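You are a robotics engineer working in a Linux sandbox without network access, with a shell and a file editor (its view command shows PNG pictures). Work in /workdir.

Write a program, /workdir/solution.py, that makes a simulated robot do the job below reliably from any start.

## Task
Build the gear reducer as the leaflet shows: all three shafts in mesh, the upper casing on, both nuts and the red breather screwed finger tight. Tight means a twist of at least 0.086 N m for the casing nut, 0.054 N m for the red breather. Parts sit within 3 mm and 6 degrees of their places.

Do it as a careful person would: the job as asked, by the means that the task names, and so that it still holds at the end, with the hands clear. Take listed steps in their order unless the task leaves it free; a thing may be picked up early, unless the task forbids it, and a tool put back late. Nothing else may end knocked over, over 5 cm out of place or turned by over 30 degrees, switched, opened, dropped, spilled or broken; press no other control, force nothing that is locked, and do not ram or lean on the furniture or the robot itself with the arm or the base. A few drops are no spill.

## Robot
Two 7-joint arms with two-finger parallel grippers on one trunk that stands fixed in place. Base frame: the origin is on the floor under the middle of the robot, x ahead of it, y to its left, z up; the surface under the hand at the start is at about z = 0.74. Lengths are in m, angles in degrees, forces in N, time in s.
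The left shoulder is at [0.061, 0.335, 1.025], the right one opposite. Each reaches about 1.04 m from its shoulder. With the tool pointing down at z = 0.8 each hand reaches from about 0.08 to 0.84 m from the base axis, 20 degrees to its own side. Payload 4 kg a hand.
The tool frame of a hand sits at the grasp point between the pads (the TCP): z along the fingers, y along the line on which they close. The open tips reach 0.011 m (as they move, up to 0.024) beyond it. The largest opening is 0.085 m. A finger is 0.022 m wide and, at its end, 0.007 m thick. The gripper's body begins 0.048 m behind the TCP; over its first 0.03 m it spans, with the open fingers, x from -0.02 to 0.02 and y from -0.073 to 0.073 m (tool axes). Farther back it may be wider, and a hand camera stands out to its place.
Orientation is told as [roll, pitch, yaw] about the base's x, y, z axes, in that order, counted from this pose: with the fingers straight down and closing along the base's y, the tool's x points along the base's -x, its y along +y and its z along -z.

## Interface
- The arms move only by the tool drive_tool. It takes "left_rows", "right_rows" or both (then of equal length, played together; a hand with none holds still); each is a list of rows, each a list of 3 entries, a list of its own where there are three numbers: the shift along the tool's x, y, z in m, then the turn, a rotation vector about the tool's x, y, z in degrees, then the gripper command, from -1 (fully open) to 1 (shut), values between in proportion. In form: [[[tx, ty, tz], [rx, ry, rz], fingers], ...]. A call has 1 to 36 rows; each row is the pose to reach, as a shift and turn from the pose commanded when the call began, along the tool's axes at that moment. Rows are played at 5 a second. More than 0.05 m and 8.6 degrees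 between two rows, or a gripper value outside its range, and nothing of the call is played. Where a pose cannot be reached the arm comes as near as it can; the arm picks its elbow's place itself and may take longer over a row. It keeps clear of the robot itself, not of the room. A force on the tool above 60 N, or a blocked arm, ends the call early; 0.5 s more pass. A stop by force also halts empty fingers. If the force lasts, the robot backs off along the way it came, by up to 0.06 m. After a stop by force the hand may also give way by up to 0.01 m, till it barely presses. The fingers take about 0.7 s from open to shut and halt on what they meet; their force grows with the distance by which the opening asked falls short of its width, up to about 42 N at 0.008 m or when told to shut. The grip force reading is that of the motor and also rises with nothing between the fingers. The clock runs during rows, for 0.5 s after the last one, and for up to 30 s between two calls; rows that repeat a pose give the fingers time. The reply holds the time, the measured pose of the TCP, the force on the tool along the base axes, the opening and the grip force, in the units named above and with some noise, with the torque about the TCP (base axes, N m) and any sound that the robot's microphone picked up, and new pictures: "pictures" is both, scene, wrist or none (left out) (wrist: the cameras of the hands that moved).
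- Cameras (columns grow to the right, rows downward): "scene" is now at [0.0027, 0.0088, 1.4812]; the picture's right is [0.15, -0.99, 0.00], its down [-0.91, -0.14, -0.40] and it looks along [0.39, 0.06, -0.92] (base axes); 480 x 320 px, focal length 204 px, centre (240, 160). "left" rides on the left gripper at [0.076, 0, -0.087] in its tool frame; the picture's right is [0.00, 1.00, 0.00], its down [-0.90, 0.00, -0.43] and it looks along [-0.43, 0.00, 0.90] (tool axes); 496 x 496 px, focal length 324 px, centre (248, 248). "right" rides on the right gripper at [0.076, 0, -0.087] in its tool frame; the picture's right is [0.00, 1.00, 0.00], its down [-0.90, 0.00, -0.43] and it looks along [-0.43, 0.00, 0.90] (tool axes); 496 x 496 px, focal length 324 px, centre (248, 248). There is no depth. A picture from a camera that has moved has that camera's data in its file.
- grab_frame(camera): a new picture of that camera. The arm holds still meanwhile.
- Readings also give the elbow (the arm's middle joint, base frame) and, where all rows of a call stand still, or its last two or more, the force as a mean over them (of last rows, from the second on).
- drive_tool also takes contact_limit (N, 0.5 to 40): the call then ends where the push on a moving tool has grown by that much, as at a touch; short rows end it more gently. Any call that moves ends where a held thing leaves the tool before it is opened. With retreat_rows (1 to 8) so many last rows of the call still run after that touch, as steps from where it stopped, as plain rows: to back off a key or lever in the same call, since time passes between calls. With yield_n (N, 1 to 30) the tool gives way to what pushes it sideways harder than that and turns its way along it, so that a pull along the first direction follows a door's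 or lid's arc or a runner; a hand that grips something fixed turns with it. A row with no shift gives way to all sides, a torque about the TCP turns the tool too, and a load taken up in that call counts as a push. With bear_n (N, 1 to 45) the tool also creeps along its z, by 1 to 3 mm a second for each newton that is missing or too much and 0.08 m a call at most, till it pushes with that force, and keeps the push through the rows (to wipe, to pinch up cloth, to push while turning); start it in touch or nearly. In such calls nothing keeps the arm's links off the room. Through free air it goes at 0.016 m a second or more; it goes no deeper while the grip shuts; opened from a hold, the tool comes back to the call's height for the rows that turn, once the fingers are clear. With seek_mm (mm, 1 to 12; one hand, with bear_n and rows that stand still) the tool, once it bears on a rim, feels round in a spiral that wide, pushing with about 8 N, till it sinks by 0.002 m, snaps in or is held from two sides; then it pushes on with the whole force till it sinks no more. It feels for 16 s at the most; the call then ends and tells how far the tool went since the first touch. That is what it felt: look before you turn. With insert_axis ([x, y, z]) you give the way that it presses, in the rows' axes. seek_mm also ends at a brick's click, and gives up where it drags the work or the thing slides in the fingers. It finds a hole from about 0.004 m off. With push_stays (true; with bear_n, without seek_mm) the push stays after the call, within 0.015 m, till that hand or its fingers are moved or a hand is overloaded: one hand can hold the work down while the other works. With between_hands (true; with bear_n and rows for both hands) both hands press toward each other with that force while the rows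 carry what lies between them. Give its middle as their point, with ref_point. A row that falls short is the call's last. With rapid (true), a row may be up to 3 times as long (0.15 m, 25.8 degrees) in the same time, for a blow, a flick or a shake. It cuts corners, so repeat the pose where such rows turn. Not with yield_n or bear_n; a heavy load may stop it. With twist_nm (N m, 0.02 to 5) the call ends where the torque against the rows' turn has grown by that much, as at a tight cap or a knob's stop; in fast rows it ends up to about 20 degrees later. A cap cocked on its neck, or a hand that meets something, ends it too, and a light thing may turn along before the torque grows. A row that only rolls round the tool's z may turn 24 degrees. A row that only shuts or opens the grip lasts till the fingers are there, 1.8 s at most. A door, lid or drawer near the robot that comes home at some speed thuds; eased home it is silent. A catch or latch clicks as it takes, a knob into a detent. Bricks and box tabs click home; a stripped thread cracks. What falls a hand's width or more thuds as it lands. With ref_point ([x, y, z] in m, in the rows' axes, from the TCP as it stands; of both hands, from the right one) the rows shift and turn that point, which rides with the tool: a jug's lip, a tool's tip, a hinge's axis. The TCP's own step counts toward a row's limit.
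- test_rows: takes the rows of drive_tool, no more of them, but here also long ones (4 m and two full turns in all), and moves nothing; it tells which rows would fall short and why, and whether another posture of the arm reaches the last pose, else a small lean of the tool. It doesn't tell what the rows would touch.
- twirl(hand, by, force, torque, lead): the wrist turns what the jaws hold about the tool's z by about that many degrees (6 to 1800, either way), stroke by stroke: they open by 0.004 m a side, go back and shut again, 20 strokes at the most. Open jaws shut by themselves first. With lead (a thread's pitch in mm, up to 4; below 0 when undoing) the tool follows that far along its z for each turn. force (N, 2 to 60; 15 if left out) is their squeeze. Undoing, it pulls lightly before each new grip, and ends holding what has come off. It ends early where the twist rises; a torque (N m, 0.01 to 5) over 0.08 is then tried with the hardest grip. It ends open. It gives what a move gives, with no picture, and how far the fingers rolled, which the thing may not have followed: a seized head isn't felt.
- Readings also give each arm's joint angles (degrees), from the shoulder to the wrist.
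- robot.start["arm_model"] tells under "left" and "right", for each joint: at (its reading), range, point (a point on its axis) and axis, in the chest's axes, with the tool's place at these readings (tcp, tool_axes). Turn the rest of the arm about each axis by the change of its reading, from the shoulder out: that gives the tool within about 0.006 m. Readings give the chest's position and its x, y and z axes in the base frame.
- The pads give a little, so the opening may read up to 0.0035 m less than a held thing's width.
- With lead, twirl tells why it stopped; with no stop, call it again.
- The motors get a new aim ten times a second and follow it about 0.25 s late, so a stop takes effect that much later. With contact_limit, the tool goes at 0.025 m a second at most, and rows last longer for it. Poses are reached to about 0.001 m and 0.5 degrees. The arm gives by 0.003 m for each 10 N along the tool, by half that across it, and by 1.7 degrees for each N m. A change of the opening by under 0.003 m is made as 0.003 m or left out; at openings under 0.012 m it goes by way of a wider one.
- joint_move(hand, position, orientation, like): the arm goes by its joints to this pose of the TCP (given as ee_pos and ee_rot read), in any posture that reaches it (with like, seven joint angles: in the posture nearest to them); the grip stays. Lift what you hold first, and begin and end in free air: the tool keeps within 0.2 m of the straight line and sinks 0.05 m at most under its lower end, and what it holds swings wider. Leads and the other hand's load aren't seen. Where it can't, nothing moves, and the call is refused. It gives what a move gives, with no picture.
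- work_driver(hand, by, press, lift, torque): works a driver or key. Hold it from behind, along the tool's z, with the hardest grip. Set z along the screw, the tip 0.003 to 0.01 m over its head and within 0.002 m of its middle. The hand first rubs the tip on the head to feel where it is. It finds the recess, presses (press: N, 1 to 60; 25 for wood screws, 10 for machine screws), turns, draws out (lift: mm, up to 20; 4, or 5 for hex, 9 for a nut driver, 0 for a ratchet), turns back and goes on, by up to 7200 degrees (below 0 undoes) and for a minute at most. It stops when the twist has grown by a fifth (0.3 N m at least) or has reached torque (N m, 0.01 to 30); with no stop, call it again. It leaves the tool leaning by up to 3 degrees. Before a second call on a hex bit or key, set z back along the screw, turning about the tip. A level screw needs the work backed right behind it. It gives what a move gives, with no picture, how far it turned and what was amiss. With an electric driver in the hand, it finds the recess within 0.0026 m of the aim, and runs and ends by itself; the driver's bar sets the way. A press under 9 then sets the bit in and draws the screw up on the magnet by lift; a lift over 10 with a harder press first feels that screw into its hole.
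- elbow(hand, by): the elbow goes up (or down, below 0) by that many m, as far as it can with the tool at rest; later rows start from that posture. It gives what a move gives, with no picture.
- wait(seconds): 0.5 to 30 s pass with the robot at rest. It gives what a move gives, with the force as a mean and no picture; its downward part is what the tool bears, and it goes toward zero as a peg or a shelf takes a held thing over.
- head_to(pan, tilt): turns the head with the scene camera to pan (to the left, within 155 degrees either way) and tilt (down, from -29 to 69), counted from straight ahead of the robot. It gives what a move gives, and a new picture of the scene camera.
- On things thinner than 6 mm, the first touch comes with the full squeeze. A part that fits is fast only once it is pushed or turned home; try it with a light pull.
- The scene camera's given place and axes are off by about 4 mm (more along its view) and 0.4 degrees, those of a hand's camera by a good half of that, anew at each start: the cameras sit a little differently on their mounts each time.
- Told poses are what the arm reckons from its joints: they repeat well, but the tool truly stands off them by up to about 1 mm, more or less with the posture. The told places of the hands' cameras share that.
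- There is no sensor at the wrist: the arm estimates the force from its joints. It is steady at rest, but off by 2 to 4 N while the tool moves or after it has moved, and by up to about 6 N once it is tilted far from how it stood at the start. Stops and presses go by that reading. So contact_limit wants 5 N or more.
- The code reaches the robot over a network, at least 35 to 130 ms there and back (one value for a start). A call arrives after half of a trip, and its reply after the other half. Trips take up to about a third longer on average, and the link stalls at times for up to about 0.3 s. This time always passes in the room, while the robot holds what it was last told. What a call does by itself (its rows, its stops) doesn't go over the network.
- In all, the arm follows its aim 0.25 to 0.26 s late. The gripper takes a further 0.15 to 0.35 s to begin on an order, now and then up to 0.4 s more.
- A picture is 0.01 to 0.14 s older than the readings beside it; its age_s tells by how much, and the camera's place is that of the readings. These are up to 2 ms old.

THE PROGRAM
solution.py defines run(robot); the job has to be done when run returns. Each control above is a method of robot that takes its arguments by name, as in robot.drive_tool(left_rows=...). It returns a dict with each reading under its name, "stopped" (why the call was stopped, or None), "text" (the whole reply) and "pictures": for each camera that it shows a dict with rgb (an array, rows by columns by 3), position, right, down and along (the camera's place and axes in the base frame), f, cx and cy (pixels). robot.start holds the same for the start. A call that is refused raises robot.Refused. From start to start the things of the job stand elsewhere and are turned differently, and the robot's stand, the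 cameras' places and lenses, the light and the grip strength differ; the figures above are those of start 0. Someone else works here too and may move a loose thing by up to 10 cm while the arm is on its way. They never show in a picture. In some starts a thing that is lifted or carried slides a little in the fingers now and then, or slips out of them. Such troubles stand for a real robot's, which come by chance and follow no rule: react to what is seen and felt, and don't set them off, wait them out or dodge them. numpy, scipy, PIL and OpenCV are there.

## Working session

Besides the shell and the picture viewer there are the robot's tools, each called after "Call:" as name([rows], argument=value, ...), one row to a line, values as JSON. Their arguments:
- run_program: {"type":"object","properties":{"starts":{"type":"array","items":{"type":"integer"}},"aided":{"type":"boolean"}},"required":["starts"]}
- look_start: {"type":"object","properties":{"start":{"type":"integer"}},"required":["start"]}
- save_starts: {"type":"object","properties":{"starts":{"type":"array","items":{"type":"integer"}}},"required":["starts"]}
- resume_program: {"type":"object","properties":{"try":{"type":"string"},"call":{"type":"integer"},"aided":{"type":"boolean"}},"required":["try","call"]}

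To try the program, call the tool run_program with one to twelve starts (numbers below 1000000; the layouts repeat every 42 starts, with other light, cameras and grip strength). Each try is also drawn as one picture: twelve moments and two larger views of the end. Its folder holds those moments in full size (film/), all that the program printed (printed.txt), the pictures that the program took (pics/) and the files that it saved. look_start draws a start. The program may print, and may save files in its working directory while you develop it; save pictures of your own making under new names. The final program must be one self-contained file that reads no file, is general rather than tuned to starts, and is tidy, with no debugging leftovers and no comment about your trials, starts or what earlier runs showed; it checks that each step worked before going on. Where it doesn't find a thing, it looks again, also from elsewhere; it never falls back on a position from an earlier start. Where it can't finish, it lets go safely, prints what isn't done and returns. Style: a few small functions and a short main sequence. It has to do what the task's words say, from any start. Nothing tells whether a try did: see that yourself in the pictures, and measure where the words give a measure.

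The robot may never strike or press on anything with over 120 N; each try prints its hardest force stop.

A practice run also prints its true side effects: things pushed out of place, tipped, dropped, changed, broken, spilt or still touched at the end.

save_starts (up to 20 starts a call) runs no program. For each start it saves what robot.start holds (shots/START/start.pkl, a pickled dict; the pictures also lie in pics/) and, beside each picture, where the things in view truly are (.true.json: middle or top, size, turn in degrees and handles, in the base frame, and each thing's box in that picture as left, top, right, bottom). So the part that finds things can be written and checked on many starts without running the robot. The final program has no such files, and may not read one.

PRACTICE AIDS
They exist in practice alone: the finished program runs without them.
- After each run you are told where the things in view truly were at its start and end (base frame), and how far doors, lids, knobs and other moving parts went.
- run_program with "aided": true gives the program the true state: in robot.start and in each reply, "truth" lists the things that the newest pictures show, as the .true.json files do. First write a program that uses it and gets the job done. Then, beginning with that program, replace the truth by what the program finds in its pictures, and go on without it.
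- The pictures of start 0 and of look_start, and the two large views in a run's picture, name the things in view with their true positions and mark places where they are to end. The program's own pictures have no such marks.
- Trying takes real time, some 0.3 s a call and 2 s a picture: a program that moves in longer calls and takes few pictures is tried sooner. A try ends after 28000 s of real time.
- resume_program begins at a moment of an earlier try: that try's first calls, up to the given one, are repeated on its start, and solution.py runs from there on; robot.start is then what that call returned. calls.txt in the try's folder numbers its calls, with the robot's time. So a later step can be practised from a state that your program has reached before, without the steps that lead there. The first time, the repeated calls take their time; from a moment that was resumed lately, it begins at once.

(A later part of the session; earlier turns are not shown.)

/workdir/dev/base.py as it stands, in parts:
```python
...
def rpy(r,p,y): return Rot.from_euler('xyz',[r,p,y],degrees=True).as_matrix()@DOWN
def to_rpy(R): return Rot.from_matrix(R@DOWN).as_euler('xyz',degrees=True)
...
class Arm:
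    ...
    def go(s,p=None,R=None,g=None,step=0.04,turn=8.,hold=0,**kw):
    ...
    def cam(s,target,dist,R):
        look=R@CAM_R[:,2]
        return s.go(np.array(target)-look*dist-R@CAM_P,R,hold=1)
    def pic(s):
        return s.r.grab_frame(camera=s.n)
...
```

Call:
run_program(starts=[0], aided=true)

```text
start 0: the program ran to its end; ended at 20 s after 19 calls; force stops 0; side effects: none; picture: runs/004_start0/film.png
truly, at the start (base frame, m): output shaft middle [0.351, -0.072, 0.762], turned 177.0 degrees; countershaft middle [0.598, 0.087, 0.772], turned -88.0 degrees; pinion shaft middle [0.477, 0.337, 0.782], turned -74.0 degrees; upper casing middle [0.476, -0.258, 0.764], turned -11.0 degrees; casing nut middle [0.507, -0.432, 0.745], turned 153.0 degrees; casing nut middle [0.344, -0.405, 0.745], turned -161.0 degrees; red breather middle [0.562, -0.348, 0.75], turned -137.0 degrees; plug block middle [0.445, -0.38, 0.746], turned -90.0 degrees; shaft rest middle [0.512, 0.265, 0.758], turned -74.0 degrees; leaflet middle [0.796, 0.038, 0.873], turned -101.0 degrees
truly, at the end (base frame, m): output shaft middle [0.351, -0.072, 0.762], turned 177.0 degrees; countershaft middle [0.598, 0.087, 0.772], turned -88.0 degrees; pinion shaft middle [0.477, 0.337, 0.782], turned -74.0 degrees; upper casing middle [0.476, -0.258, 0.764], turned -11.0 degrees; casing nut middle [0.507, -0.432, 0.745], turned 153.0 degrees; casing nut middle [0.344, -0.405, 0.745], turned -161.0 degrees; red breather middle [0.562, -0.348, 0.75], turned -137.0 degrees; leaflet middle [0.796, 0.038, 0.873], turned -101.0 degrees; plug block middle [0.445, -0.38, 0.746], turned -90.0 degrees; shaft rest middle [0.512, 0.265, 0.758], turned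 -74.0 degrees
[{'name': 'output shaft', 'centre': [0.351, -0.072, 0.762], 'size': [0.064, 0.086, 0.064], 'yaw': 177.0, 'tilt': 25, 'foot_top_z': [0.715, 0.809]}, {'name': 'countershaft', 'centre': [0.598, 0.087, 0.772], 'size': [0.064, 0.057, 0.064], 'yaw': -88.0, 'tilt': 0, 'foot_top_z': [0.74, 0.804]}, {'name': 'pinion shaft', 'centre': [0.477, 0.337, 0.782], 'size': [0.034, 0.084, 0.034], 'yaw': -74.0, 'tilt': 0, 'foot_top_z': [0.764, 0.799]}, {'name': 'upper casing', 'centre': [0.476, -0.258, 0.764], 'size': [0.228, 0.066, 0.048], 'yaw': -11.0, 'tilt': 0, 'foot_top_z': [0.74, 0.788]}, {'name': 'casing nut', 'centre': [0.507, -0.432, 0.745], 'size': [0.02, 0.017, 0.01], 'yaw': 153.0, 'tilt': 0, 'foot_top_z': [0.74, 0.75]}, {'name': 'casing nut', 'centre': [0.344, -0.405, 0.745], 'size': [0.02, 0.017, 0.01], 'yaw': -161.0, 'tilt': 0, 'foot_top_z': [0.74, 0.75]}, {'name': 'red breather', 'centre': [0.562, -0.348, 0.75], 'size': [0.022, 0.02, 0.026], 'yaw': -137.0, 'tilt': 88, 'foot_top_z': [0.739, 0.76]}, {'name': 'plug block', 'centre': [0.445, -0.38, 0.746], 'size': [0.05, 0.044, 0.012], 'yaw': -90.0, 'tilt': 0, 'foot_top_z': [0.74, 0.752]}, {'name': 'shaft rest', 'centre': [0.512, 0.265, 0.758], 'size': [0.21, 0.068, 0.036], 'yaw': -74.0, 'tilt': 0, 'foot_top_z': [0.74, 0.776]}, {'name': 'leaflet', 'centre': [0.796, 0.038, 0.873], 'size': [0.42, 0.193, 0.265], 'yaw': -101.0, 'tilt': 0, 'foot_top_z': [0.74, 1.005]}]
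clock: 1.7
left_ee_pos: [0.4436, 0.1217, 1.0429]
left_ee_rot: [0.0, -0.1, -0.1]
left_wrist_force: [0.6, 0.9, -1.0]
left_wrist_torque: [0.04, 0.01, -0.04]
left_width: 0.0851
left_grip_force: 0.2
left_joint angles: [7.1, 20.9, -30.7, 84.5, 10.9, 77.5, 141.6]
left_elbow: [0.2069, 0.318, 1.419]
right_ee_pos: [0.35, -0.4494, 1.0505]
right_ee_rot: [0.1, -0.2, 0.0]
right_wrist_force: [2.3, 0.5, -0.2]
right_wrist_torque: [0.02, 0.33, -0.03]
right_width: 0.0851
right_grip_force: 0.1
right_joint angles: [-86.0, 38.0, -105.8, 102.9, 36.3, 89.0, 155.8]
right_elbow: [0.064, -0.5851, 1.3601]
right joints allow a turn about the tool's z of: [360.0, -50.0]
chest position: [-0.0001, 0.0001, 1.0248]
chest axes: [[1.0, -0.0001, 0.0], [0.0001, 1.0, 0.0], [0.0, 0.0, 1.0]]
head pan, tilt: [8.5, 66.5]
taken dict_keys(['stopped', 'text', 'taken', 'truth', 'pictures'])
```

```bash
cd /workdir; ls -R runs/004_start0; cat runs/004_start0/calls.txt; cat > dev/mont.py <<'E'
import sys,cv2,numpy as np,os
# mont.py out cols scale rot files...
out,cols,sc,rot=sys.argv[1],int(sys.argv[2]),float(sys.argv[3]),int(sys.argv[4])
ims=[]
for f in sys.argv[5:]:
    im=cv2.imread(f)
    if rot: im=im[::-1,::-1].copy()
    im=cv2.resize(im,None,fx=sc,fy=sc,interpolation=cv2.INTER_CUBIC if sc>1 else cv2.INTER_AREA)
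    cv2.putText(im,os.path.basename(f)[:-4],(3,14),0,0.5,(0,255,255),1)
    ims.append(im)
h=max(i.shape[0] for i in ims);w=max(i.shape[1] for i in ims)
ims=[cv2.copyMakeBorder(i,0,h-i.shape[0],0,w-i.shape[1],0) for i in ims]
while len(ims)%cols: ims.append(ims[0]*0)
cv2.imwrite(out,np.vstack([np.hstack(ims[i:i+cols]) for i in range(0,len(ims),cols)]))
E
python3 dev/mont.py dev/m.png 3 1 1 $(ls runs/004_start0/pics/*left.png | tail -9)
```

```text
runs/004_start0:
calls.txt
film
film.png
pics
printed.txt
solution.py

runs/004_start0/film:
00_0s.png
01_0s.png
02_6s.png
03_6s.png
04_6s.png
05_12s.png
06_12s.png
07_17s.png
08_17s.png
09_17s.png
10_20s.png
11_20s.png

runs/004_start0/pics:
000_left.json
000_left.png
000_right.json
000_right.png
000_scene.json
000_scene.png
003_left.json
003_left.png
006_left.json
006_left.png
008_left.json
008_left.png
010_left.json
010_left.png
013_left.json
013_left.png
015_left.json
015_left.png
017_left.json
017_left.png
020_left.json
020_left.png
022_left.json
022_left.png
1 1.7 s drive_tool
2 4.1 s drive_tool
3 4.2 s grab_frame
4 5.9 s drive_tool
5 6.0 s grab_frame
6 7.5 s drive_tool
7 7.6 s grab_frame
8 9.9 s drive_tool
9 10.0 s grab_frame
10 11.7 s drive_tool
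11 11.8 s grab_frame
12 13.4 s drive_tool
13 13.5 s grab_frame
14 15.8 s drive_tool
15 15.9 s grab_frame
16 17.5 s drive_tool
17 17.5 s grab_frame
18 19.3 s drive_tool
19 19.4 s grab_frame
```

View /workdir/dev/m.png

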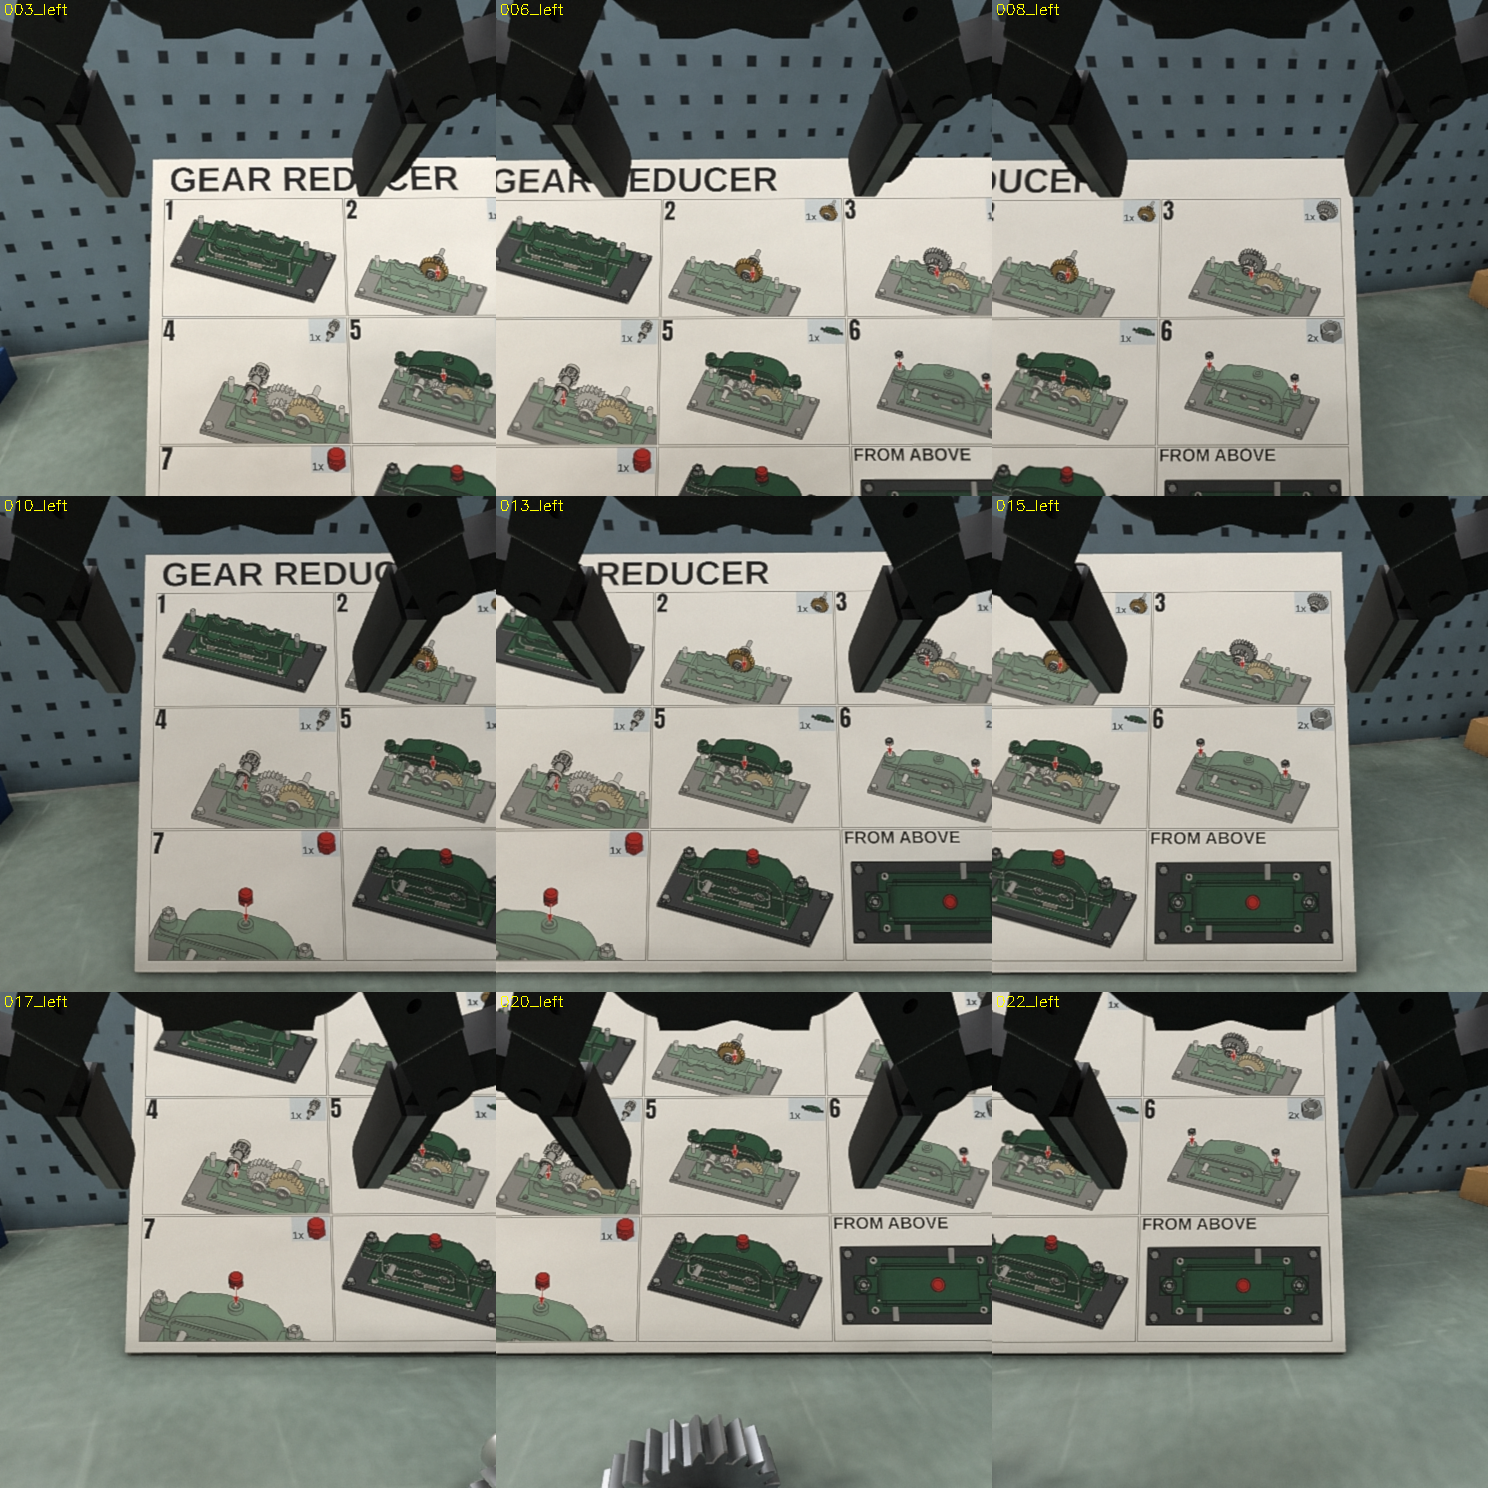

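```bash
cd /workdir; cat dev/base.py > solution.py; cat >> solution.py <<'E'
def run(robot):
    L=Arm(robot,'left');R=Arm(robot,'right')
    L.go([0.3,0.6,1.1])
    c=np.array([0.796,0.038,0.873])
    def shot(name,t,d,Rm,A=R):
        o=A.cam(t,d,Rm)
        if o['stopped']: print(name,'stopped')
        o=A.pic();p=o['pictures'][A.n]
        print(name,A.mp,np.round(A.mp-A.p,4),to_rpy(A.mR).round(1),A.o[A.n+'_joint angles'])
        pickle.dump(p,open(name+'.pkl','wb'))
    R.go([0.5,-0.1,1.0])
    for nm,dy,dz in (('l2',0,0.06),('l3',-0.13,0.06),('l4',0.13,-0.02),('l5',0,-0.02),('l8',0,-0.085),('l9',-0.13,-0.085)):
        shot(nm,c+np.array([-0.035+0.19*dy+dz*0.45,dy,dz]),0.175,rpy(0,-32,-11))
    R.go([0.5,-0.1,1.0])
    k=np.array([0.465,-0.075,0.78])
    shot('case_top',k,0.25,rpy(0,25.7,0))
    shot('case_topn',k,0.17,rpy(0,25.7,0))
    shot('case_topr',k+[0,-0.06,0],0.15,rpy(0,25.7,0))
    shot('case_topl',k+[0,0.06,0],0.15,rpy(0,25.7,0))
    shot('case_a',k,0.19,rpy(0,0,0))
    shot('case_b',k,0.22,rpy(0,-25,0))
    shot('case_c',k,0.22,rpy(0,0,90))
    shot('case_c2',k,0.25,rpy(0,-25,90))
    shot('case_d',k,0.19,rpy(0,0,180))
    R.go([0.45,-0.1,1.0],rpy(0,0,90))
    for nm,t,y in (('out',[0.351,-0.072,0.762],177),('cnt',[0.598,0.087,0.772],-88),('upp',[0.476,-0.258,0.764],-11),('bre',[0.562,-0.348,0.75],-137),('nut',[0.507,-0.432,0.745],0),('blk',[0.445,-0.38,0.746],0)):
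        y=(y+45)%90-45
        d={'upp':0.21}.get(nm,0.15)
        R.go([t[0],t[1],0.95],rpy(0,0,y))
        shot(nm+'_top',t,d,rpy(0,25.7,y))
        shot(nm+'_a',t,d+0.02,rpy(0,0,y))
        R.go([t[0],t[1],0.9])
        R.go([t[0],t[1],0.9],rpy(0,0,y+90))
        shot(nm+'_b',t,d+0.02,rpy(0,0,y+90))
        shot(nm+'_top2',t,d,rpy(0,25.7,y+90))
        if nm in('upp',): shot(nm+'_side',t,d+0.02,rpy(0,-30,y+90))
        R.go([t[0],t[1],0.95])
    R.go([0.35,-0.45,1.05],rpy(0,0,0))
    t=[0.477,0.337,0.782]
    L.go([t[0],t[1],1.0],rpy(0,0,16))
    shot('pin_top',t,0.14,rpy(0,25.7,16),L)
    shot('pin_a',t,0.16,rpy(0,0,16),L)
    shot('rest_top',[0.512,0.265,0.758],0.22,rpy(0,25.7,16),L)
    shot('pin_b',t,0.16,rpy(0,0,-74),L)
    shot('pin_top2',t,0.14,rpy(0,25.7,-74),L)
    print(L.o['text'])
E
```

```text
(no output)
```

Call:
run_program(starts=[0], aided=true)

```text
start 0: the program ran to its end; ended at 160 s after 120 calls; force stops 0; side effects: none; picture: runs/005_start0/film.png
truly, at the start (base frame, m): output shaft middle [0.351, -0.072, 0.762], turned 177.0 degrees; countershaft middle [0.598, 0.087, 0.772], turned -88.0 degrees; pinion shaft middle [0.477, 0.337, 0.782], turned -74.0 degrees; upper casing middle [0.476, -0.258, 0.764], turned -11.0 degrees; casing nut middle [0.507, -0.432, 0.745], turned 153.0 degrees; casing nut middle [0.344, -0.405, 0.745], turned -161.0 degrees; red breather middle [0.562, -0.348, 0.75], turned -137.0 degrees; plug block middle [0.445, -0.38, 0.746], turned -90.0 degrees; shaft rest middle [0.512, 0.265, 0.758], turned -74.0 degrees; leaflet middle [0.796, 0.038, 0.873], turned -101.0 degrees
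truly, at the end (base frame, m): output shaft middle [0.351, -0.072, 0.762], turned 177.0 degrees; countershaft middle [0.598, 0.087, 0.772], turned -88.0 degrees; pinion shaft middle [0.477, 0.337, 0.782], turned -74.0 degrees; upper casing middle [0.476, -0.258, 0.764], turned -11.0 degrees; casing nut middle [0.507, -0.432, 0.745], turned 153.0 degrees; red breather middle [0.562, -0.348, 0.75], turned -137.0 degrees; shaft rest middle [0.512, 0.265, 0.758], turned -74.0 degrees; leaflet middle [0.796, 0.038, 0.873], turned -101.0 degrees
151 -0.2089  0.8188] [-0.3259  0.1166  0.0302] [22.3 23.6 50.3] [-22.9, 84.7, -94.6, 123.8, 51.2, 87.2, 125.0]
nut_top [ 0.1348 -0.214   0.9431] [-0.403   0.218   0.1595] [-14.9  24.4 -96.2] [-93.0, 33.2, -118.5, 144.8, 0.6, 50.9, 57.1]
nut_a [ 0.1413 -0.184   0.9689] [-0.3681  0.248   0.1577] [-13.1  -0.9 -90.1] [-85.1, 8.3, -131.2, 128.9, -3.0, 66.2, 44.3]
nut_b [ 0.1441 -0.1829  0.9686] [-0.3629  0.2467  0.1574] [-0.9 13.5 -0.3] [-52.7, 17.1, -109.9, 128.2, 5.4, 65.7, 118.1]
nut_top2 [ 0.1657 -0.1828  0.9351] [-0.3413  0.2184  0.1515] [-0.9 39.  -0.6] [-21.3, 40.2, -71.0, 120.6, 7.8, 71.5, 121.7]
blk_top [ 0.1858 -0.1521  0.9312] [-0.29    0.2279  0.1466] [-14.6  24.5 -96.4] [-31.6, 0.5, -44.1, 140.0, -35.2, 52.3, 99.3]
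blk_a [ 0.1926 -0.1228  0.9575] [-0.2548  0.2572  0.1453] [-13.5  -0.7 -89.8] [1.8, 9.7, -49.3, 119.5, -3.0, 63.2, 40.4]
blk_b [ 0.1942 -0.1209  0.9565] [-0.2508  0.2567  0.1443] [-0.7 13.2 -0.4] [-2.0, 11.2, -54.5, 119.3, -1.2, 62.7, 127.6]
blk_top2 [ 0.2159 -0.1213  0.9228] [-0.2291  0.2279  0.1382] [-0.8 39.1 -0.6] [-2.3, 38.5, -49.9, 108.5, 0.8, 73.3, 131.2]
pin_top [0.5071 0.3455 0.8116] [0.0005 0.     0.001 ] [-0.1 25.8 15.9] [-32.7, 69.3, -64.1, 74.7, 42.7, 90.1, 134.3]
pin_a [0.484  0.3396 0.8395] [0.0006 0.0008 0.0003] [ 0.1 -0.  16. ] [-41.4, 52.4, -68.3, 106.2, 55.6, 63.2, 115.1]
rest_top [0.5423 0.2734 0.8667] [ 0.0006 -0.0001  0.0001] [ 0.2 25.5 16.3] [-22.2, 67.0, -65.1, 63.5, 38.8, 97.0, 130.9]
pin_b [0.4822 0.325  0.8424] [ 0.0034 -0.0056  0.0032] [ -1.5   1.7 -65.8] [-35.0, 92.8, -115.8, 104.3, 84.4, 117.3, 175.4]
pin_top2 [0.4913 0.3036 0.8131] [ 0.0058 -0.0038  0.0025] [ -1.8  27.8 -66.7] [-18.2, 83.2, -89.8, 88.6, 79.3, 117.5, 174.9]
clock: 159.9
left_ee_pos: [0.4913, 0.3036, 0.8131]
left_ee_rot: [-1.8, 27.8, -66.7]
left_wrist_force: [-0.2, 0.0, 0.7]
left_wrist_torque: [0.04, -0.33, -0.31]
left_width: 0.0851
left_grip_force: 0.1
left_joint angles: [-18.2, 83.2, -89.8, 88.6, 79.3, 117.5, 174.9]
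left_elbow: [0.453, 0.471, 1.0811]
right_ee_pos: [0.1797, -0.0229, 1.2037]
right_ee_rot: [-13.4, -0.6, -90.3]
right_wrist_force: [0.2, 1.2, 0.2]
right_wrist_torque: [-0.36, -0.02, 0.09]
right_width: 0.0851
right_grip_force: 0.2
right_joint angles: [23.0, 11.7, -46.4, 69.6, -4.0, 107.5, 19.4]
right_elbow: [0.1369, -0.3049, 1.438]
left joints allow a turn about the tool's z of: [0.0, -360.0]
chest position: [-0.0001, 0.0001, 1.0248]
chest axes: [[1.0, -0.0001, 0.0], [0.0001, 1.0, 0.0], [0.0, 0.0, 1.0]]
head pan, tilt: [8.5, 66.5]
```

```bash
cd /workdir; cat runs/005_start0/printed.txt | head -40; ls runs/005_start0
```

```text
l2 [0.7509 0.0461 0.9928] [-0.0005  0.001  -0.0003] [ -0.1 -31.8 -11.1] [27.8, 62.7, -47.3, 30.0, 68.8, 80.0, 118.2]
l3 [ 0.7262 -0.0841  0.9927] [-0.0005  0.0008 -0.0004] [  0.  -32.1 -11. ] [6.7, 49.7, -50.8, 64.5, 67.5, 68.2, 108.8]
l4 [0.7367 0.1379 0.9233] [-0.0034 -0.0372  0.0102] [  0.  -32.2 -11. ] [44.0, 77.7, -43.5, 1.0, 69.6, 82.8, 125.3]
l5 [0.7126 0.0078 0.9243] [-0.0028 -0.0373  0.0112] [  0.1 -32.2 -11. ] [18.5, 57.3, -46.3, 60.1, 71.4, 67.6, 100.0]
l8 [0.6836 0.008  0.8592] [-0.0025 -0.0371  0.0111] [  0.1 -32.3 -11. ] [19.1, 58.4, -42.5, 70.7, 75.3, 61.1, 88.6]
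l9 [ 0.6593 -0.1227  0.8591] [-0.0021 -0.0378  0.011 ] [  0.1 -32.2 -11. ] [3.3, 49.4, -43.2, 92.9, 80.7, 50.9, 82.7]
case_top [ 0.4931 -0.1124  0.9287] [-0.0028 -0.0374  0.0101] [ 0.3 25.7  0.3] [-1.7, 60.1, -60.9, 60.1, 30.4, 100.3, 131.6]
case_topn [ 0.4938 -0.1127  0.8484] [-0.002  -0.0377  0.0098] [ 0.3 25.6  0.3] [-2.5, 65.8, -59.2, 65.6, 34.3, 91.6, 131.0]
case_topr [ 0.4942 -0.1727  0.8286] [-0.0016 -0.0377  0.01  ] [ 0.3 25.6  0.2] [-9.7, 65.6, -58.5, 71.6, 35.9, 88.6, 134.6]
case_topl [ 0.4939 -0.0527  0.8295] [-0.0019 -0.0377  0.0109] [ 0.3 25.6  0.3] [5.0, 69.2, -58.4, 59.4, 34.5, 91.5, 128.4]
case_a [ 0.4571 -0.1125  0.8744] [-0.0016 -0.0375  0.0102] [ 0.  -0.3  0.1] [-7.1, 45.6, -60.3, 98.8, 44.5, 62.8, 112.3]
case_b [ 0.3987 -0.1131  0.8829] [-0.0018 -0.0381  0.0102] [  0.3 -25.2   0. ] [10.9, 24.4, -45.2, 128.2, 69.9, 38.9, 70.4]
case_c [ 0.4607 -0.1318  0.9001] [-0.0043 -0.0375  0.0088] [-0.6 -0.5 87.9] [-8.8, 86.4, -118.9, 98.5, 82.0, 117.4, 175.5]
case_c2 [ 0.4573 -0.148   0.9007] [-0.0077  0.0147  0.009 ] [-0.9 -6.8 87.5] [-13.1, 90.5, -125.1, 103.7, 82.8, 117.4, 175.2]
case_d [ 0.4562 -0.1468  0.9006] [-0.0151 -0.0718  0.0364] [-0.9 -6.7 88. ] [-13.0, 90.4, -125.0, 103.7, 82.7, 117.4, 175.5]
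out_top [ 0.4629 -0.0506  0.848 ] [0.0811 0.023  0.0474] [  0.4  32.5 -95. ] [-25.9, 61.6, -74.1, 112.2, 61.0, 34.1, 11.9]
out_a [ 0.4645 -0.0256  0.8782] [0.1111 0.0465 0.05  ] [  0.8   6.5 -95.2] [-2.3, 53.2, -68.5, 92.7, 51.7, 64.7, 8.1]
out_b [ 0.4671 -0.0232  0.8786] [0.116  0.0464 0.0504] [ 6.7 -0.7 -5.1] [-4.6, 65.5, -85.8, 91.9, 66.3, 78.7, 89.4]
out_top2 [ 0.4957 -0.0234  0.8505] [0.1431 0.0178 0.0499] [ 7.5 25.1 -2. ] [-0.2, 78.7, -85.5, 60.9, 52.1, 95.9, 114.1]
cnt_top [ 0.6146 -0.3033  0.8315] [-0.0142 -0.3914  0.0209] [  1.5  32.3 -89.7] [-45.6, 77.6, -80.6, 78.0, 46.8, 67.4, 66.7]
cnt_a [ 0.614  -0.2782  0.8618] [ 0.0136 -0.3653  0.0236] [  1.3   6.5 -90. ] [-29.5, 62.4, -70.9, 78.8, 54.5, 73.5, 49.5]
cnt_b [ 0.6164 -0.2764  0.8627] [ 0.0185 -0.3658  0.0245] [ 6.7 -1.  -0.1] [-30.6, 71.0, -84.9, 77.8, 66.5, 83.8, 134.0]
cnt_top2 [ 0.6455 -0.273   0.8355] [ 0.0486 -0.3908  0.0249] [ 7.5 24.4  3.1] [-6.6, 81.7, -77.3, 21.7, 61.8, 115.1, 163.4]
upp_top [ 0.268  -0.1695  0.9115] [-0.2383  0.0944  0.0489] [  -0.2   26.6 -103.2] [2.1, 0.0, -5.7, 145.0, -47.4, 34.7, 108.8]
upp_a [ 0.2812 -0.1168  0.9338] [-0.1716  0.1367  0.0495] [  -0.5    1.1 -103.2] [28.4, 8.9, -16.1, 120.5, 1.8, 50.3, 31.3]
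upp_b [ 0.2518 -0.1347  0.9333] [-0.2197  0.1465  0.049 ] [  1.1   0.2 -13.2] [21.6, 4.9, -24.2, 125.4, 1.7, 49.3, 119.9]
upp_top2 [ 0.3057 -0.1468  0.9121] [-0.1762  0.0809  0.0495] [  1.3  26.2 -12.7] [6.4, 26.6, -20.0, 108.2, -9.1, 66.8, 146.0]
upp_side [ 0.1966 -0.1216  0.9062] [-0.264   0.2155  0.0498] [  1.5 -29.7 -13.9] [79.0, 10.2, -15.9, 137.5, 42.4, 50.3, 38.9]
bre_top [ 0.2018 -0.2438  0.8357] [-0.3827  0.0832  0.0471] [  0.9  26.7 -49.1] [3.8, 21.3, 12.1, 144.8, -35.4, 40.5, 171.3]
bre_a [ 0.1994 -0.2382  0.8435] [-0.3643  0.1082  0.0273] [  0.5  20.1 -48.9] [-51.5, 49.6, -87.4, 145.0, 45.3, 43.8, 59.1]
bre_b [ 0.199  -0.235   0.8448] [-0.3614  0.1113  0.0286] [20.2 -0.5 40.8] [-42.3, 79.4, -112.9, 145.1, 57.0, 75.4, 115.8]
bre_top2 [ 0.2151 -0.2089  0.8188] [-0.3259  0.1166  0.0302] [22.3 23.6 50.3] [-22.9, 84.7, -94.6, 123.8, 51.2, 87.2, 125.0]
nut_top [ 0.1348 -0.214   0.9431] [-0.403   0.218   0.1595] [-14.9  24.4 -96.2] [-93.0, 33.2, -118.5, 144.8, 0.6, 50.9, 57.1]
nut_a [ 0.1413 -0.184   0.9689] [-0.3681  0.248   0.1577] [-13.1  -0.9 -90.1] [-85.1, 8.3, -131.2, 128.9, -3.0, 66.2, 44.3]
nut_b [ 0.1441 -0.1829  0.9686] [-0.3629  0.2467  0.1574] [-0.9 13.5 -0.3] [-52.7, 17.1, -109.9, 128.2, 5.4, 65.7, 118.1]
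nut_top2 [ 0.1657 -0.1828  0.9351] [-0.3413  0.2184  0.1515] [-0.9 39.  -0.6] [-21.3, 40.2, -71.0, 120.6, 7.8, 71.5, 121.7]
blk_top [ 0.1858 -0.1521  0.9312] [-0.29    0.2279  0.1466] [-14.6  24.5 -96.4] [-31.6, 0.5, -44.1, 140.0, -35.2, 52.3, 99.3]
blk_a [ 0.1926 -0.1228  0.9575] [-0.2548  0.2572  0.1453] [-13.5  -0.7 -89.8] [1.8, 9.7, -49.3, 119.5, -3.0, 63.2, 40.4]
blk_b [ 0.1942 -0.1209  0.9565] [-0.2508  0.2567  0.1443] [-0.7 13.2 -0.4] [-2.0, 11.2, -54.5, 119.3, -1.2, 62.7, 127.6]
blk_top2 [ 0.2159 -0.1213  0.9228] [-0.2291  0.2279  0.1382] [-0.8 39.1 -0.6] [-2.3, 38.5, -49.9, 108.5, 0.8, 73.3, 131.2]
blk_a.pkl
blk_b.pkl
blk_top.pkl
blk_top2.pkl
bre_a.pkl
bre_b.pkl
bre_top.pkl
bre_top2.pkl
calls.txt
case_a.pkl
case_b.pkl
case_c.pkl
case_c2.pkl
case_d.pkl
case_top.pkl
case_topl.pkl
case_topn.pkl
case_topr.pkl
cnt_a.pkl
cnt_b.pkl
cnt_top.pkl
cnt_top2.pkl
film
film.png
l2.pkl
l3.pkl
l4.pkl
l5.pkl
l8.pkl
l9.pkl
nut_a.pkl
nut_b.pkl
nut_top.pkl
nut_top2.pkl
out_a.pkl
out_b.pkl
out_top.pkl
out_top2.pkl
pics
pin_a.pkl
pin_b.pkl
pin_top.pkl
pin_top2.pkl
printed.txt
rest_top.pkl
solution.py
upp_a.pkl
upp_b.pkl
upp_side.pkl
upp_top.pkl
upp_top2.pkl
```

```bash
cd /workdir; cat > dev/pk.py <<'E'
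import sys,cv2,numpy as np,os,pickle
out,cols,sc,rot=sys.argv[1],int(sys.argv[2]),float(sys.argv[3]),int(sys.argv[4])
crop=None
ims=[]
for f in sys.argv[5:]:
    if f.startswith('crop='): crop=list(map(int,f[5:].split(',')));continue
    im=pickle.load(open(f,'rb'))['rgb'][:,:,::-1].copy() if f.endswith('pkl') else cv2.imread(f)
    if crop: im=im[crop[1]:crop[3],crop[0]:crop[2]]
    if rot: im=im[::-1,::-1].copy()
    im=cv2.resize(im,None,fx=sc,fy=sc,interpolation=cv2.INTER_CUBIC if sc>1 else cv2.INTER_AREA)
    cv2.putText(im,os.path.basename(f)[:-4],(3,14),0,0.5,(0,255,255),1)
    ims.append(im)
h=max(i.shape[0] for i in ims);w=max(i.shape[1] for i in ims)
ims=[cv2.copyMakeBorder(i,0,h-i.shape[0],0,w-i.shape[1],0) for i in ims]
while len(ims)%cols: ims.append(ims[0]*0)
cv2.imwrite(out,np.vstack([np.hstack(ims[i:i+cols]) for i in range(0,len(ims),cols)]))
E
cd runs/005_start0; python3 ../../dev/pk.py ../../dev/m.png 3 1.1 1 l2.pkl l3.pkl l4.pkl l5.pkl l8.pkl l9.pkl;  python3 ../../dev/pk.py ../../dev/m2.png 3 1.1 0 case_top.pkl case_topl.pkl case_a.pkl pin_top.pkl pin_a.pkl pin_b.pkl
```

```text
(no output)
```

View /workdir/dev/m.png

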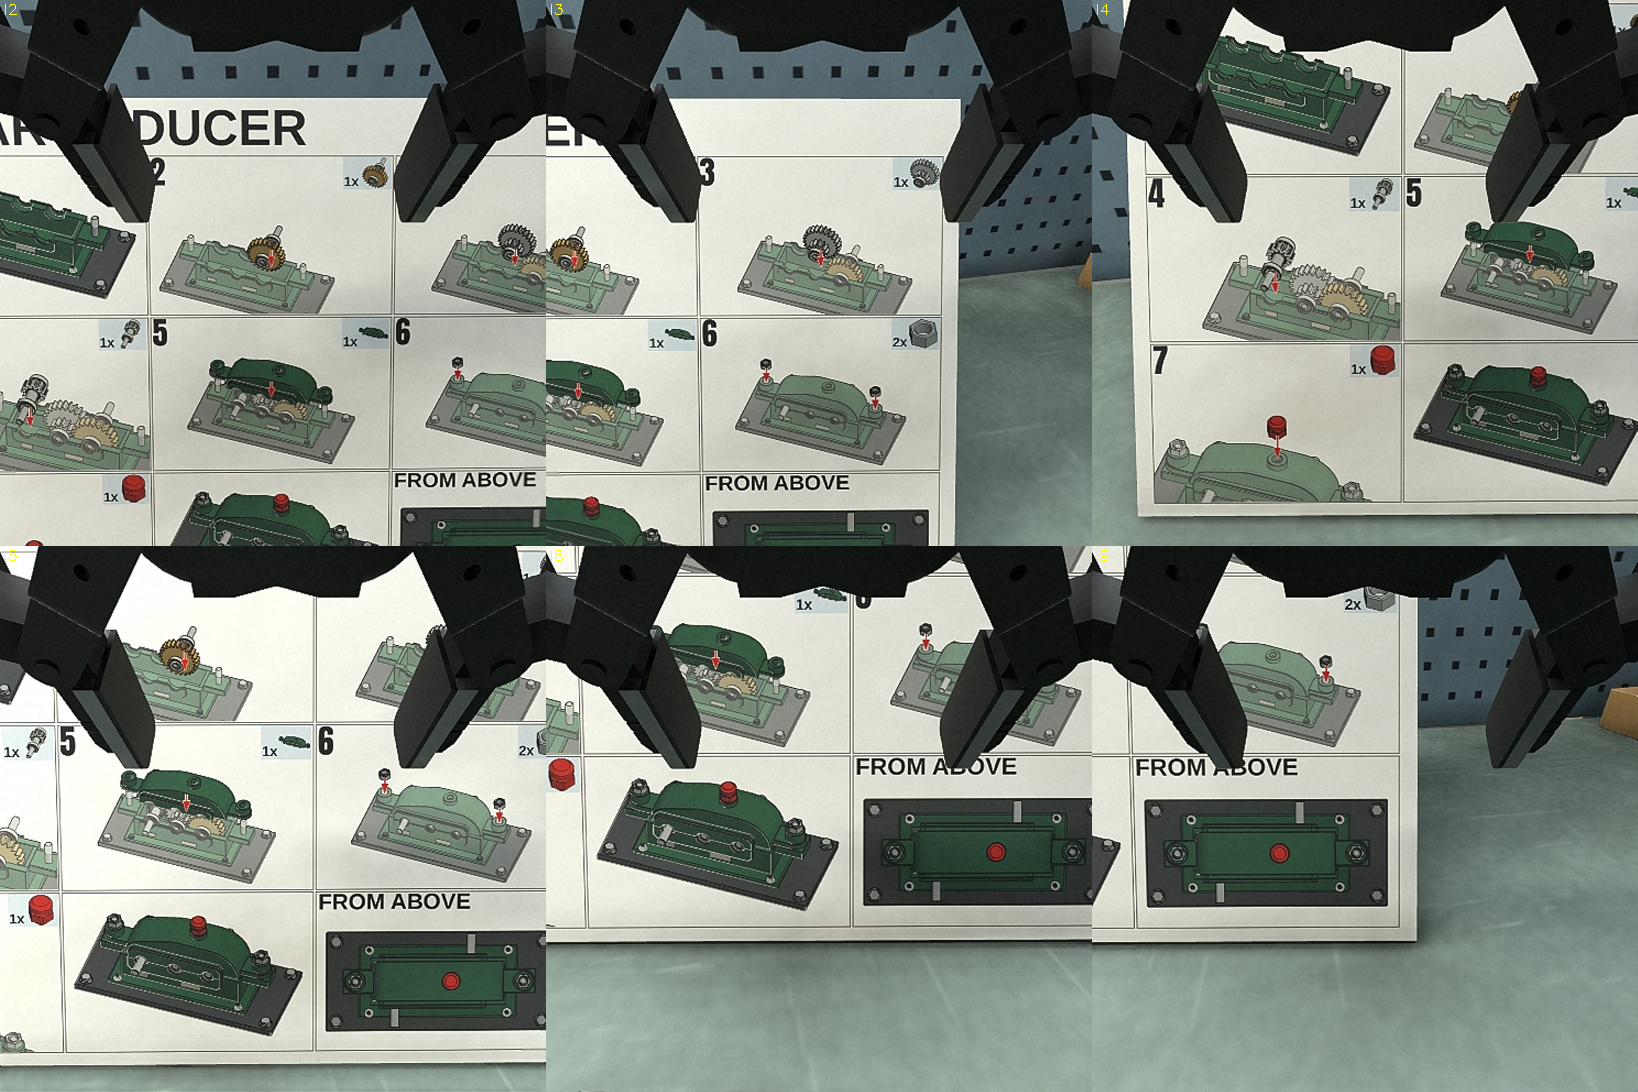

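View /workdir/dev/m2.png

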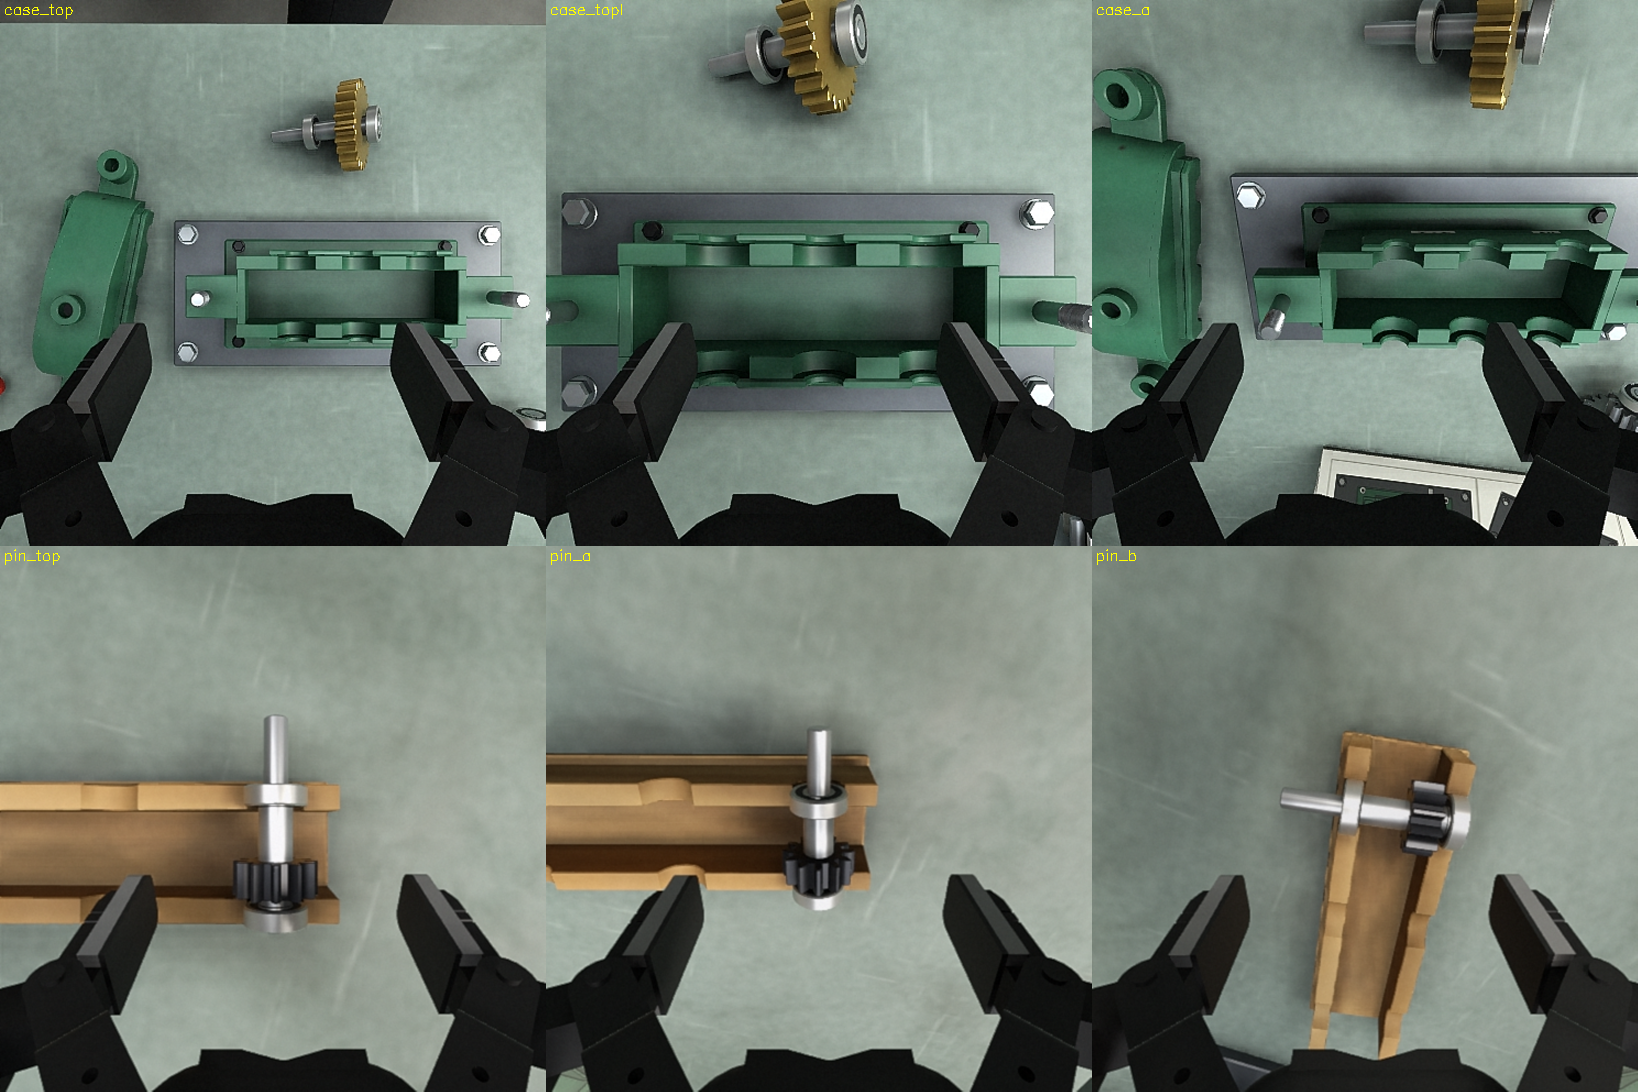

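```bash
cd /workdir; cat > dev/base.py <<'E'
import numpy as np, cv2, json, pickle, time
from scipy.spatial.transform import Rotation as Rot
DOWN = np.diag([-1., 1., -1.])
UP=np.array([0,0,1.])
def rot(v): return Rot.from_rotvec(v).as_matrix()
def rotvec(R): return Rot.from_matrix(R).as_rotvec()
def unit(v): return np.asarray(v,float)/np.linalg.norm(v)
def rpy(r,p,y): return Rot.from_euler('xyz',[r,p,y],degrees=True).as_matrix()@DOWN
def to_rpy(R): return Rot.from_matrix(R@DOWN).as_euler('xyz',degrees=True)
CAM_P=np.array([0.076,0,-0.087])
CAM_R=np.array([[0,1,0],[-0.9013,0,-0.4332],[-0.4332,0,0.9013]]).T
def lean_yaw(R):
    c=np.cross(-UP,R[:,2]);s=np.linalg.norm(c)
    lean=c/max(s,1e-9)*np.arctan2(s,-R[2,2])
    M=rot(-lean)@R@DOWN
    return lean,np.arctan2(M[1,0],M[0,0])
class Arm:
    def __init__(s,robot,name):
        s.r=robot;s.n=name;s.g=-1.;s.take(robot.start);s.p=s.mp.copy();s.R=s.mR.copy()
        m=robot.start['arm_model'][name]
        s.q0=np.radians(m['at']);s.ax=np.array([unit(a) for a in m['axis']]);s.pt=np.array(m['point'])+robot.start['chest position']
        s.tcp0=np.array(m['tcp'])+robot.start['chest position'];s.R0=s.mR.copy();s.lim=np.radians(m['range'])[:,1]
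    def take(s,o):
        s.o=o;s.mp=np.array(o[s.n+'_ee_pos']);s.mR=rpy(*o[s.n+'_ee_rot']);s.q=np.radians(o[s.n+'_joint angles']);s.w=o[s.n+'_width'];s.f=np.array(o[s.n+'_wrist_force']);return o
    def fk(s,q):
        R=np.eye(3);t=np.zeros(3);A=[];P=[]
        for a,p,M in zip(s.ax,s.pt,rot(s.ax*(q-s.q0)[:,None])):
            A.append(R@a);P.append(R@p+t);t=t+R@(p-M@p);R=R@M
        p=R@s.tcp0+t;A=np.array(A)
        return p,R@s.R0,np.vstack([np.cross(A,p-np.array(P)).T,0.3*A.T])
    def ik(s,p,R):
        q=np.radians([0,50,-50,80,40,80,0.])
        for i in range(60):
            pp,RR,J=s.fk(q);e=np.r_[p-pp,0.3*rotvec(R@RR.T)]
            J=np.vstack([J,[0,0,0.1,0,0,0,0]]);e=np.r_[e,0.1*(np.radians(-55)-q[2])]
            if np.linalg.norm(e)<1e-4:break
            d=np.linalg.solve(J.T@J+1e-4*np.eye(7),J.T@e);q=q+d*min(1,0.4/np.abs(d).max())
        q[6]=(q[6]+np.pi)%(2*np.pi)-np.pi
        return q,np.linalg.norm(e)
    def go(s,p=None,R=None,g=None,step=0.045,turn=8.,hold=0,**kw):
        p=s.p if p is None else np.array(p,float);R=s.R if R is None else R
        if g is not None:s.g=g
        l0,y0=lean_yaw(s.R);l1,y1=lean_yaw(R)
        dy=(y1-y0+np.pi)%(2*np.pi)-np.pi
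        if abs(dy)>0.3 or np.linalg.norm(p-s.p)>0.1:
            q,e=s.ik(p,R)
            want=(q[6]-s.q[6])*(1 if s.n=='right' else -1)
            dy+=2*np.pi*np.round((want-dy)/(2*np.pi))
        n=int(max(1,np.ceil(np.linalg.norm(p-s.p)/step),np.ceil(np.degrees(abs(dy)+np.linalg.norm(l1-l0))/turn)))
        p0=s.p
        P=[(p0+(p-p0)*k/n,rot(l0+(l1-l0)*k/n)@rot(UP*(y0+dy*k/n))@DOWN) for k in range(1,n+1)]
        P+=[P[-1]]*hold
        N=20 if abs(dy)>2.8 else 36
        for i in range(0,len(P),N):
            rows=[[list(map(float,s.R.T@(q-s.p))),list(map(float,np.degrees(rotvec(s.R.T@Q)))),float(s.g)] for q,Q in P[i:i+N]]
            o=s.take(s.r.drive_tool(**{s.n+'_rows':rows},**kw))
            s.p,s.R=P[i:i+N][-1]
            if o['stopped'] or np.linalg.norm(s.p-s.mp)>0.004 or np.linalg.norm(rotvec(s.R.T@s.mR))>0.03:
                print('STOP',o['stopped'],o['text'].split('clock')[0],o['text'].split('head pan')[1]);s.p,s.R=s.mp.copy(),s.mR.copy();break
        return o
    def cam(s,target,dist,R):
        look=R@CAM_R[:,2]
        return s.go(np.array(target)-look*dist-R@CAM_P,R,hold=1)
    def pic(s):
        return s.r.grab_frame(camera=s.n)
def th(o,name): return [t for t in o['truth'] if t['name']==name]
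E
cat > dev/t_ik.py <<'E'
exec(open('dev/base.py').read())
class Rb: start=pickle.load(open('shots/0/start.pkl','rb'))
for n in ('left','right'):
    a=Arm(Rb,n)
    for p in ([0.465,-0.075,0.8],[0.6,0.05,0.8],[0.3,0,0.8],[0.6,-0.12,0.8]):
      for y in (0,90,180,-90):
        t=time.time();q,e=a.ik(np.array(p),rpy(0,0,y));print(n,p,y,np.degrees(q).round(),round(e,4),round(time.time()-t,3))
a=Arm(Rb,'right');print(a.fk(np.radians([-1.7, 60.1, -60.9, 60.1, 30.4, 100.3, 131.6]))[0],[ 0.4931,-0.1124,0.9287])
print(a.fk(np.radians([-93.0, 33.2, -118.5, 144.8, 0.6, 50.9, 57.1]))[0],[ 0.1348,-0.214,0.9431])
E
python3 dev/t_ik.py
```

```text
left [0.465, -0.075, 0.8] 0 [ 20.  62. -55.  76.  52.  68. 101.] 0.0 0.002
left [0.465, -0.075, 0.8] 90 [ 20.  62. -55.  76.  52.  68.  11.] 0.0 0.001
left [0.465, -0.075, 0.8] 180 [ 20.  62. -55.  76.  52.  68. -79.] 0.0 0.001
left [0.465, -0.075, 0.8] -90 [  20.   62.  -55.   76.   52.   68. -169.] 0.0 0.002
left [0.6, 0.05, 0.8] 0 [  5.  66. -55.  66.  52.  72. 123.] 0.0 0.001
left [0.6, 0.05, 0.8] 90 [  5.  66. -55.  66.  52.  72.  33.] 0.0 0.001
left [0.6, 0.05, 0.8] 180 [  5.  66. -55.  66.  52.  72. -57.] 0.0 0.001
left [0.6, 0.05, 0.8] -90 [   5.   66.  -55.   66.   52.   72. -147.] 0.0 0.001
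left [0.3, 0, 0.8] 0 [ 19.  49. -55. 111.  53.  50.  77.] 0.0 0.001
left [0.3, 0, 0.8] 90 [ 19.  49. -55. 111.  53.  50. -13.] 0.0 0.001
left [0.3, 0, 0.8] 180 [  19.   49.  -55.  111.   53.   50. -103.] 0.0 0.001
left [0.3, 0, 0.8] -90 [ 19.  49. -55. 111.  53.  50. 167.] 0.0 0.002
left [0.6, -0.12, 0.8] 0 [ 30.  76. -55.  30.  53.  86. 126.] 0.0 0.001
left [0.6, -0.12, 0.8] 90 [ 30.  76. -55.  30.  53.  86.  36.] 0.0 0.001
left [0.6, -0.12, 0.8] 180 [ 29.  76. -55.  30.  53.  85. -54.] 0.0 0.001
left [0.6, -0.12, 0.8] -90 [  29.   76.  -55.   30.   53.   85. -144.] 0.0 0.002
right [0.465, -0.075, 0.8] 0 [  1.  54. -55.  97.  52.  58. 105.] 0.0 0.001
right [0.465, -0.075, 0.8] 90 [   1.   54.  -55.   97.   52.   58. -165.] 0.0 0.002
right [0.465, -0.075, 0.8] 180 [  1.  54. -55.  97.  52.  58. -75.] 0.0 0.001
right [0.465, -0.075, 0.8] -90 [  1.  54. -55.  97.  52.  58.  15.] 0.0 0.001
right [0.6, 0.05, 0.8] 0 [ 18.  71. -55.  49.  52.  79. 122.] 0.0 0.001
right [0.6, 0.05, 0.8] 90 [  18.   71.  -55.   50.   52.   78. -148.] 0.0 0.001
right [0.6, 0.05, 0.8] 180 [ 18.  71. -55.  50.  52.  78. -58.] 0.0001 0.001
right [0.6, 0.05, 0.8] -90 [ 18.  71. -55.  49.  52.  79.  32.] 0.0 0.001
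right [0.3, 0, 0.8] 0 [ 19.  49. -55. 111.  53.  50.  77.] 0.0 0.001
right [0.3, 0, 0.8] 90 [ 19.  49. -55. 111.  53.  50. 167.] 0.0 0.002
right [0.3, 0, 0.8] 180 [  19.   49.  -55.  111.   53.   50. -103.] 0.0 0.001
right [0.3, 0, 0.8] -90 [ 19.  49. -55. 111.  53.  50. -13.] 0.0 0.001
right [0.6, -0.12, 0.8] 0 [ -4.  63. -55.  74.  52.  69. 126.] 0.0 0.001
right [0.6, -0.12, 0.8] 90 [  -4.   63.  -55.   74.   52.   68. -144.] 0.0 0.001
right [0.6, -0.12, 0.8] 180 [ -4.  63. -55.  74.  52.  68. -54.] 0.0 0.001
right [0.6, -0.12, 0.8] -90 [ -4.  63. -55.  74.  52.  69.  36.] 0.0 0.001
[ 0.4933657  -0.11234448  0.92853558] [0.4931, -0.1124, 0.9287]
[ 0.1348012  -0.21357009  0.94322187] [0.1348, -0.214, 0.9431]
```

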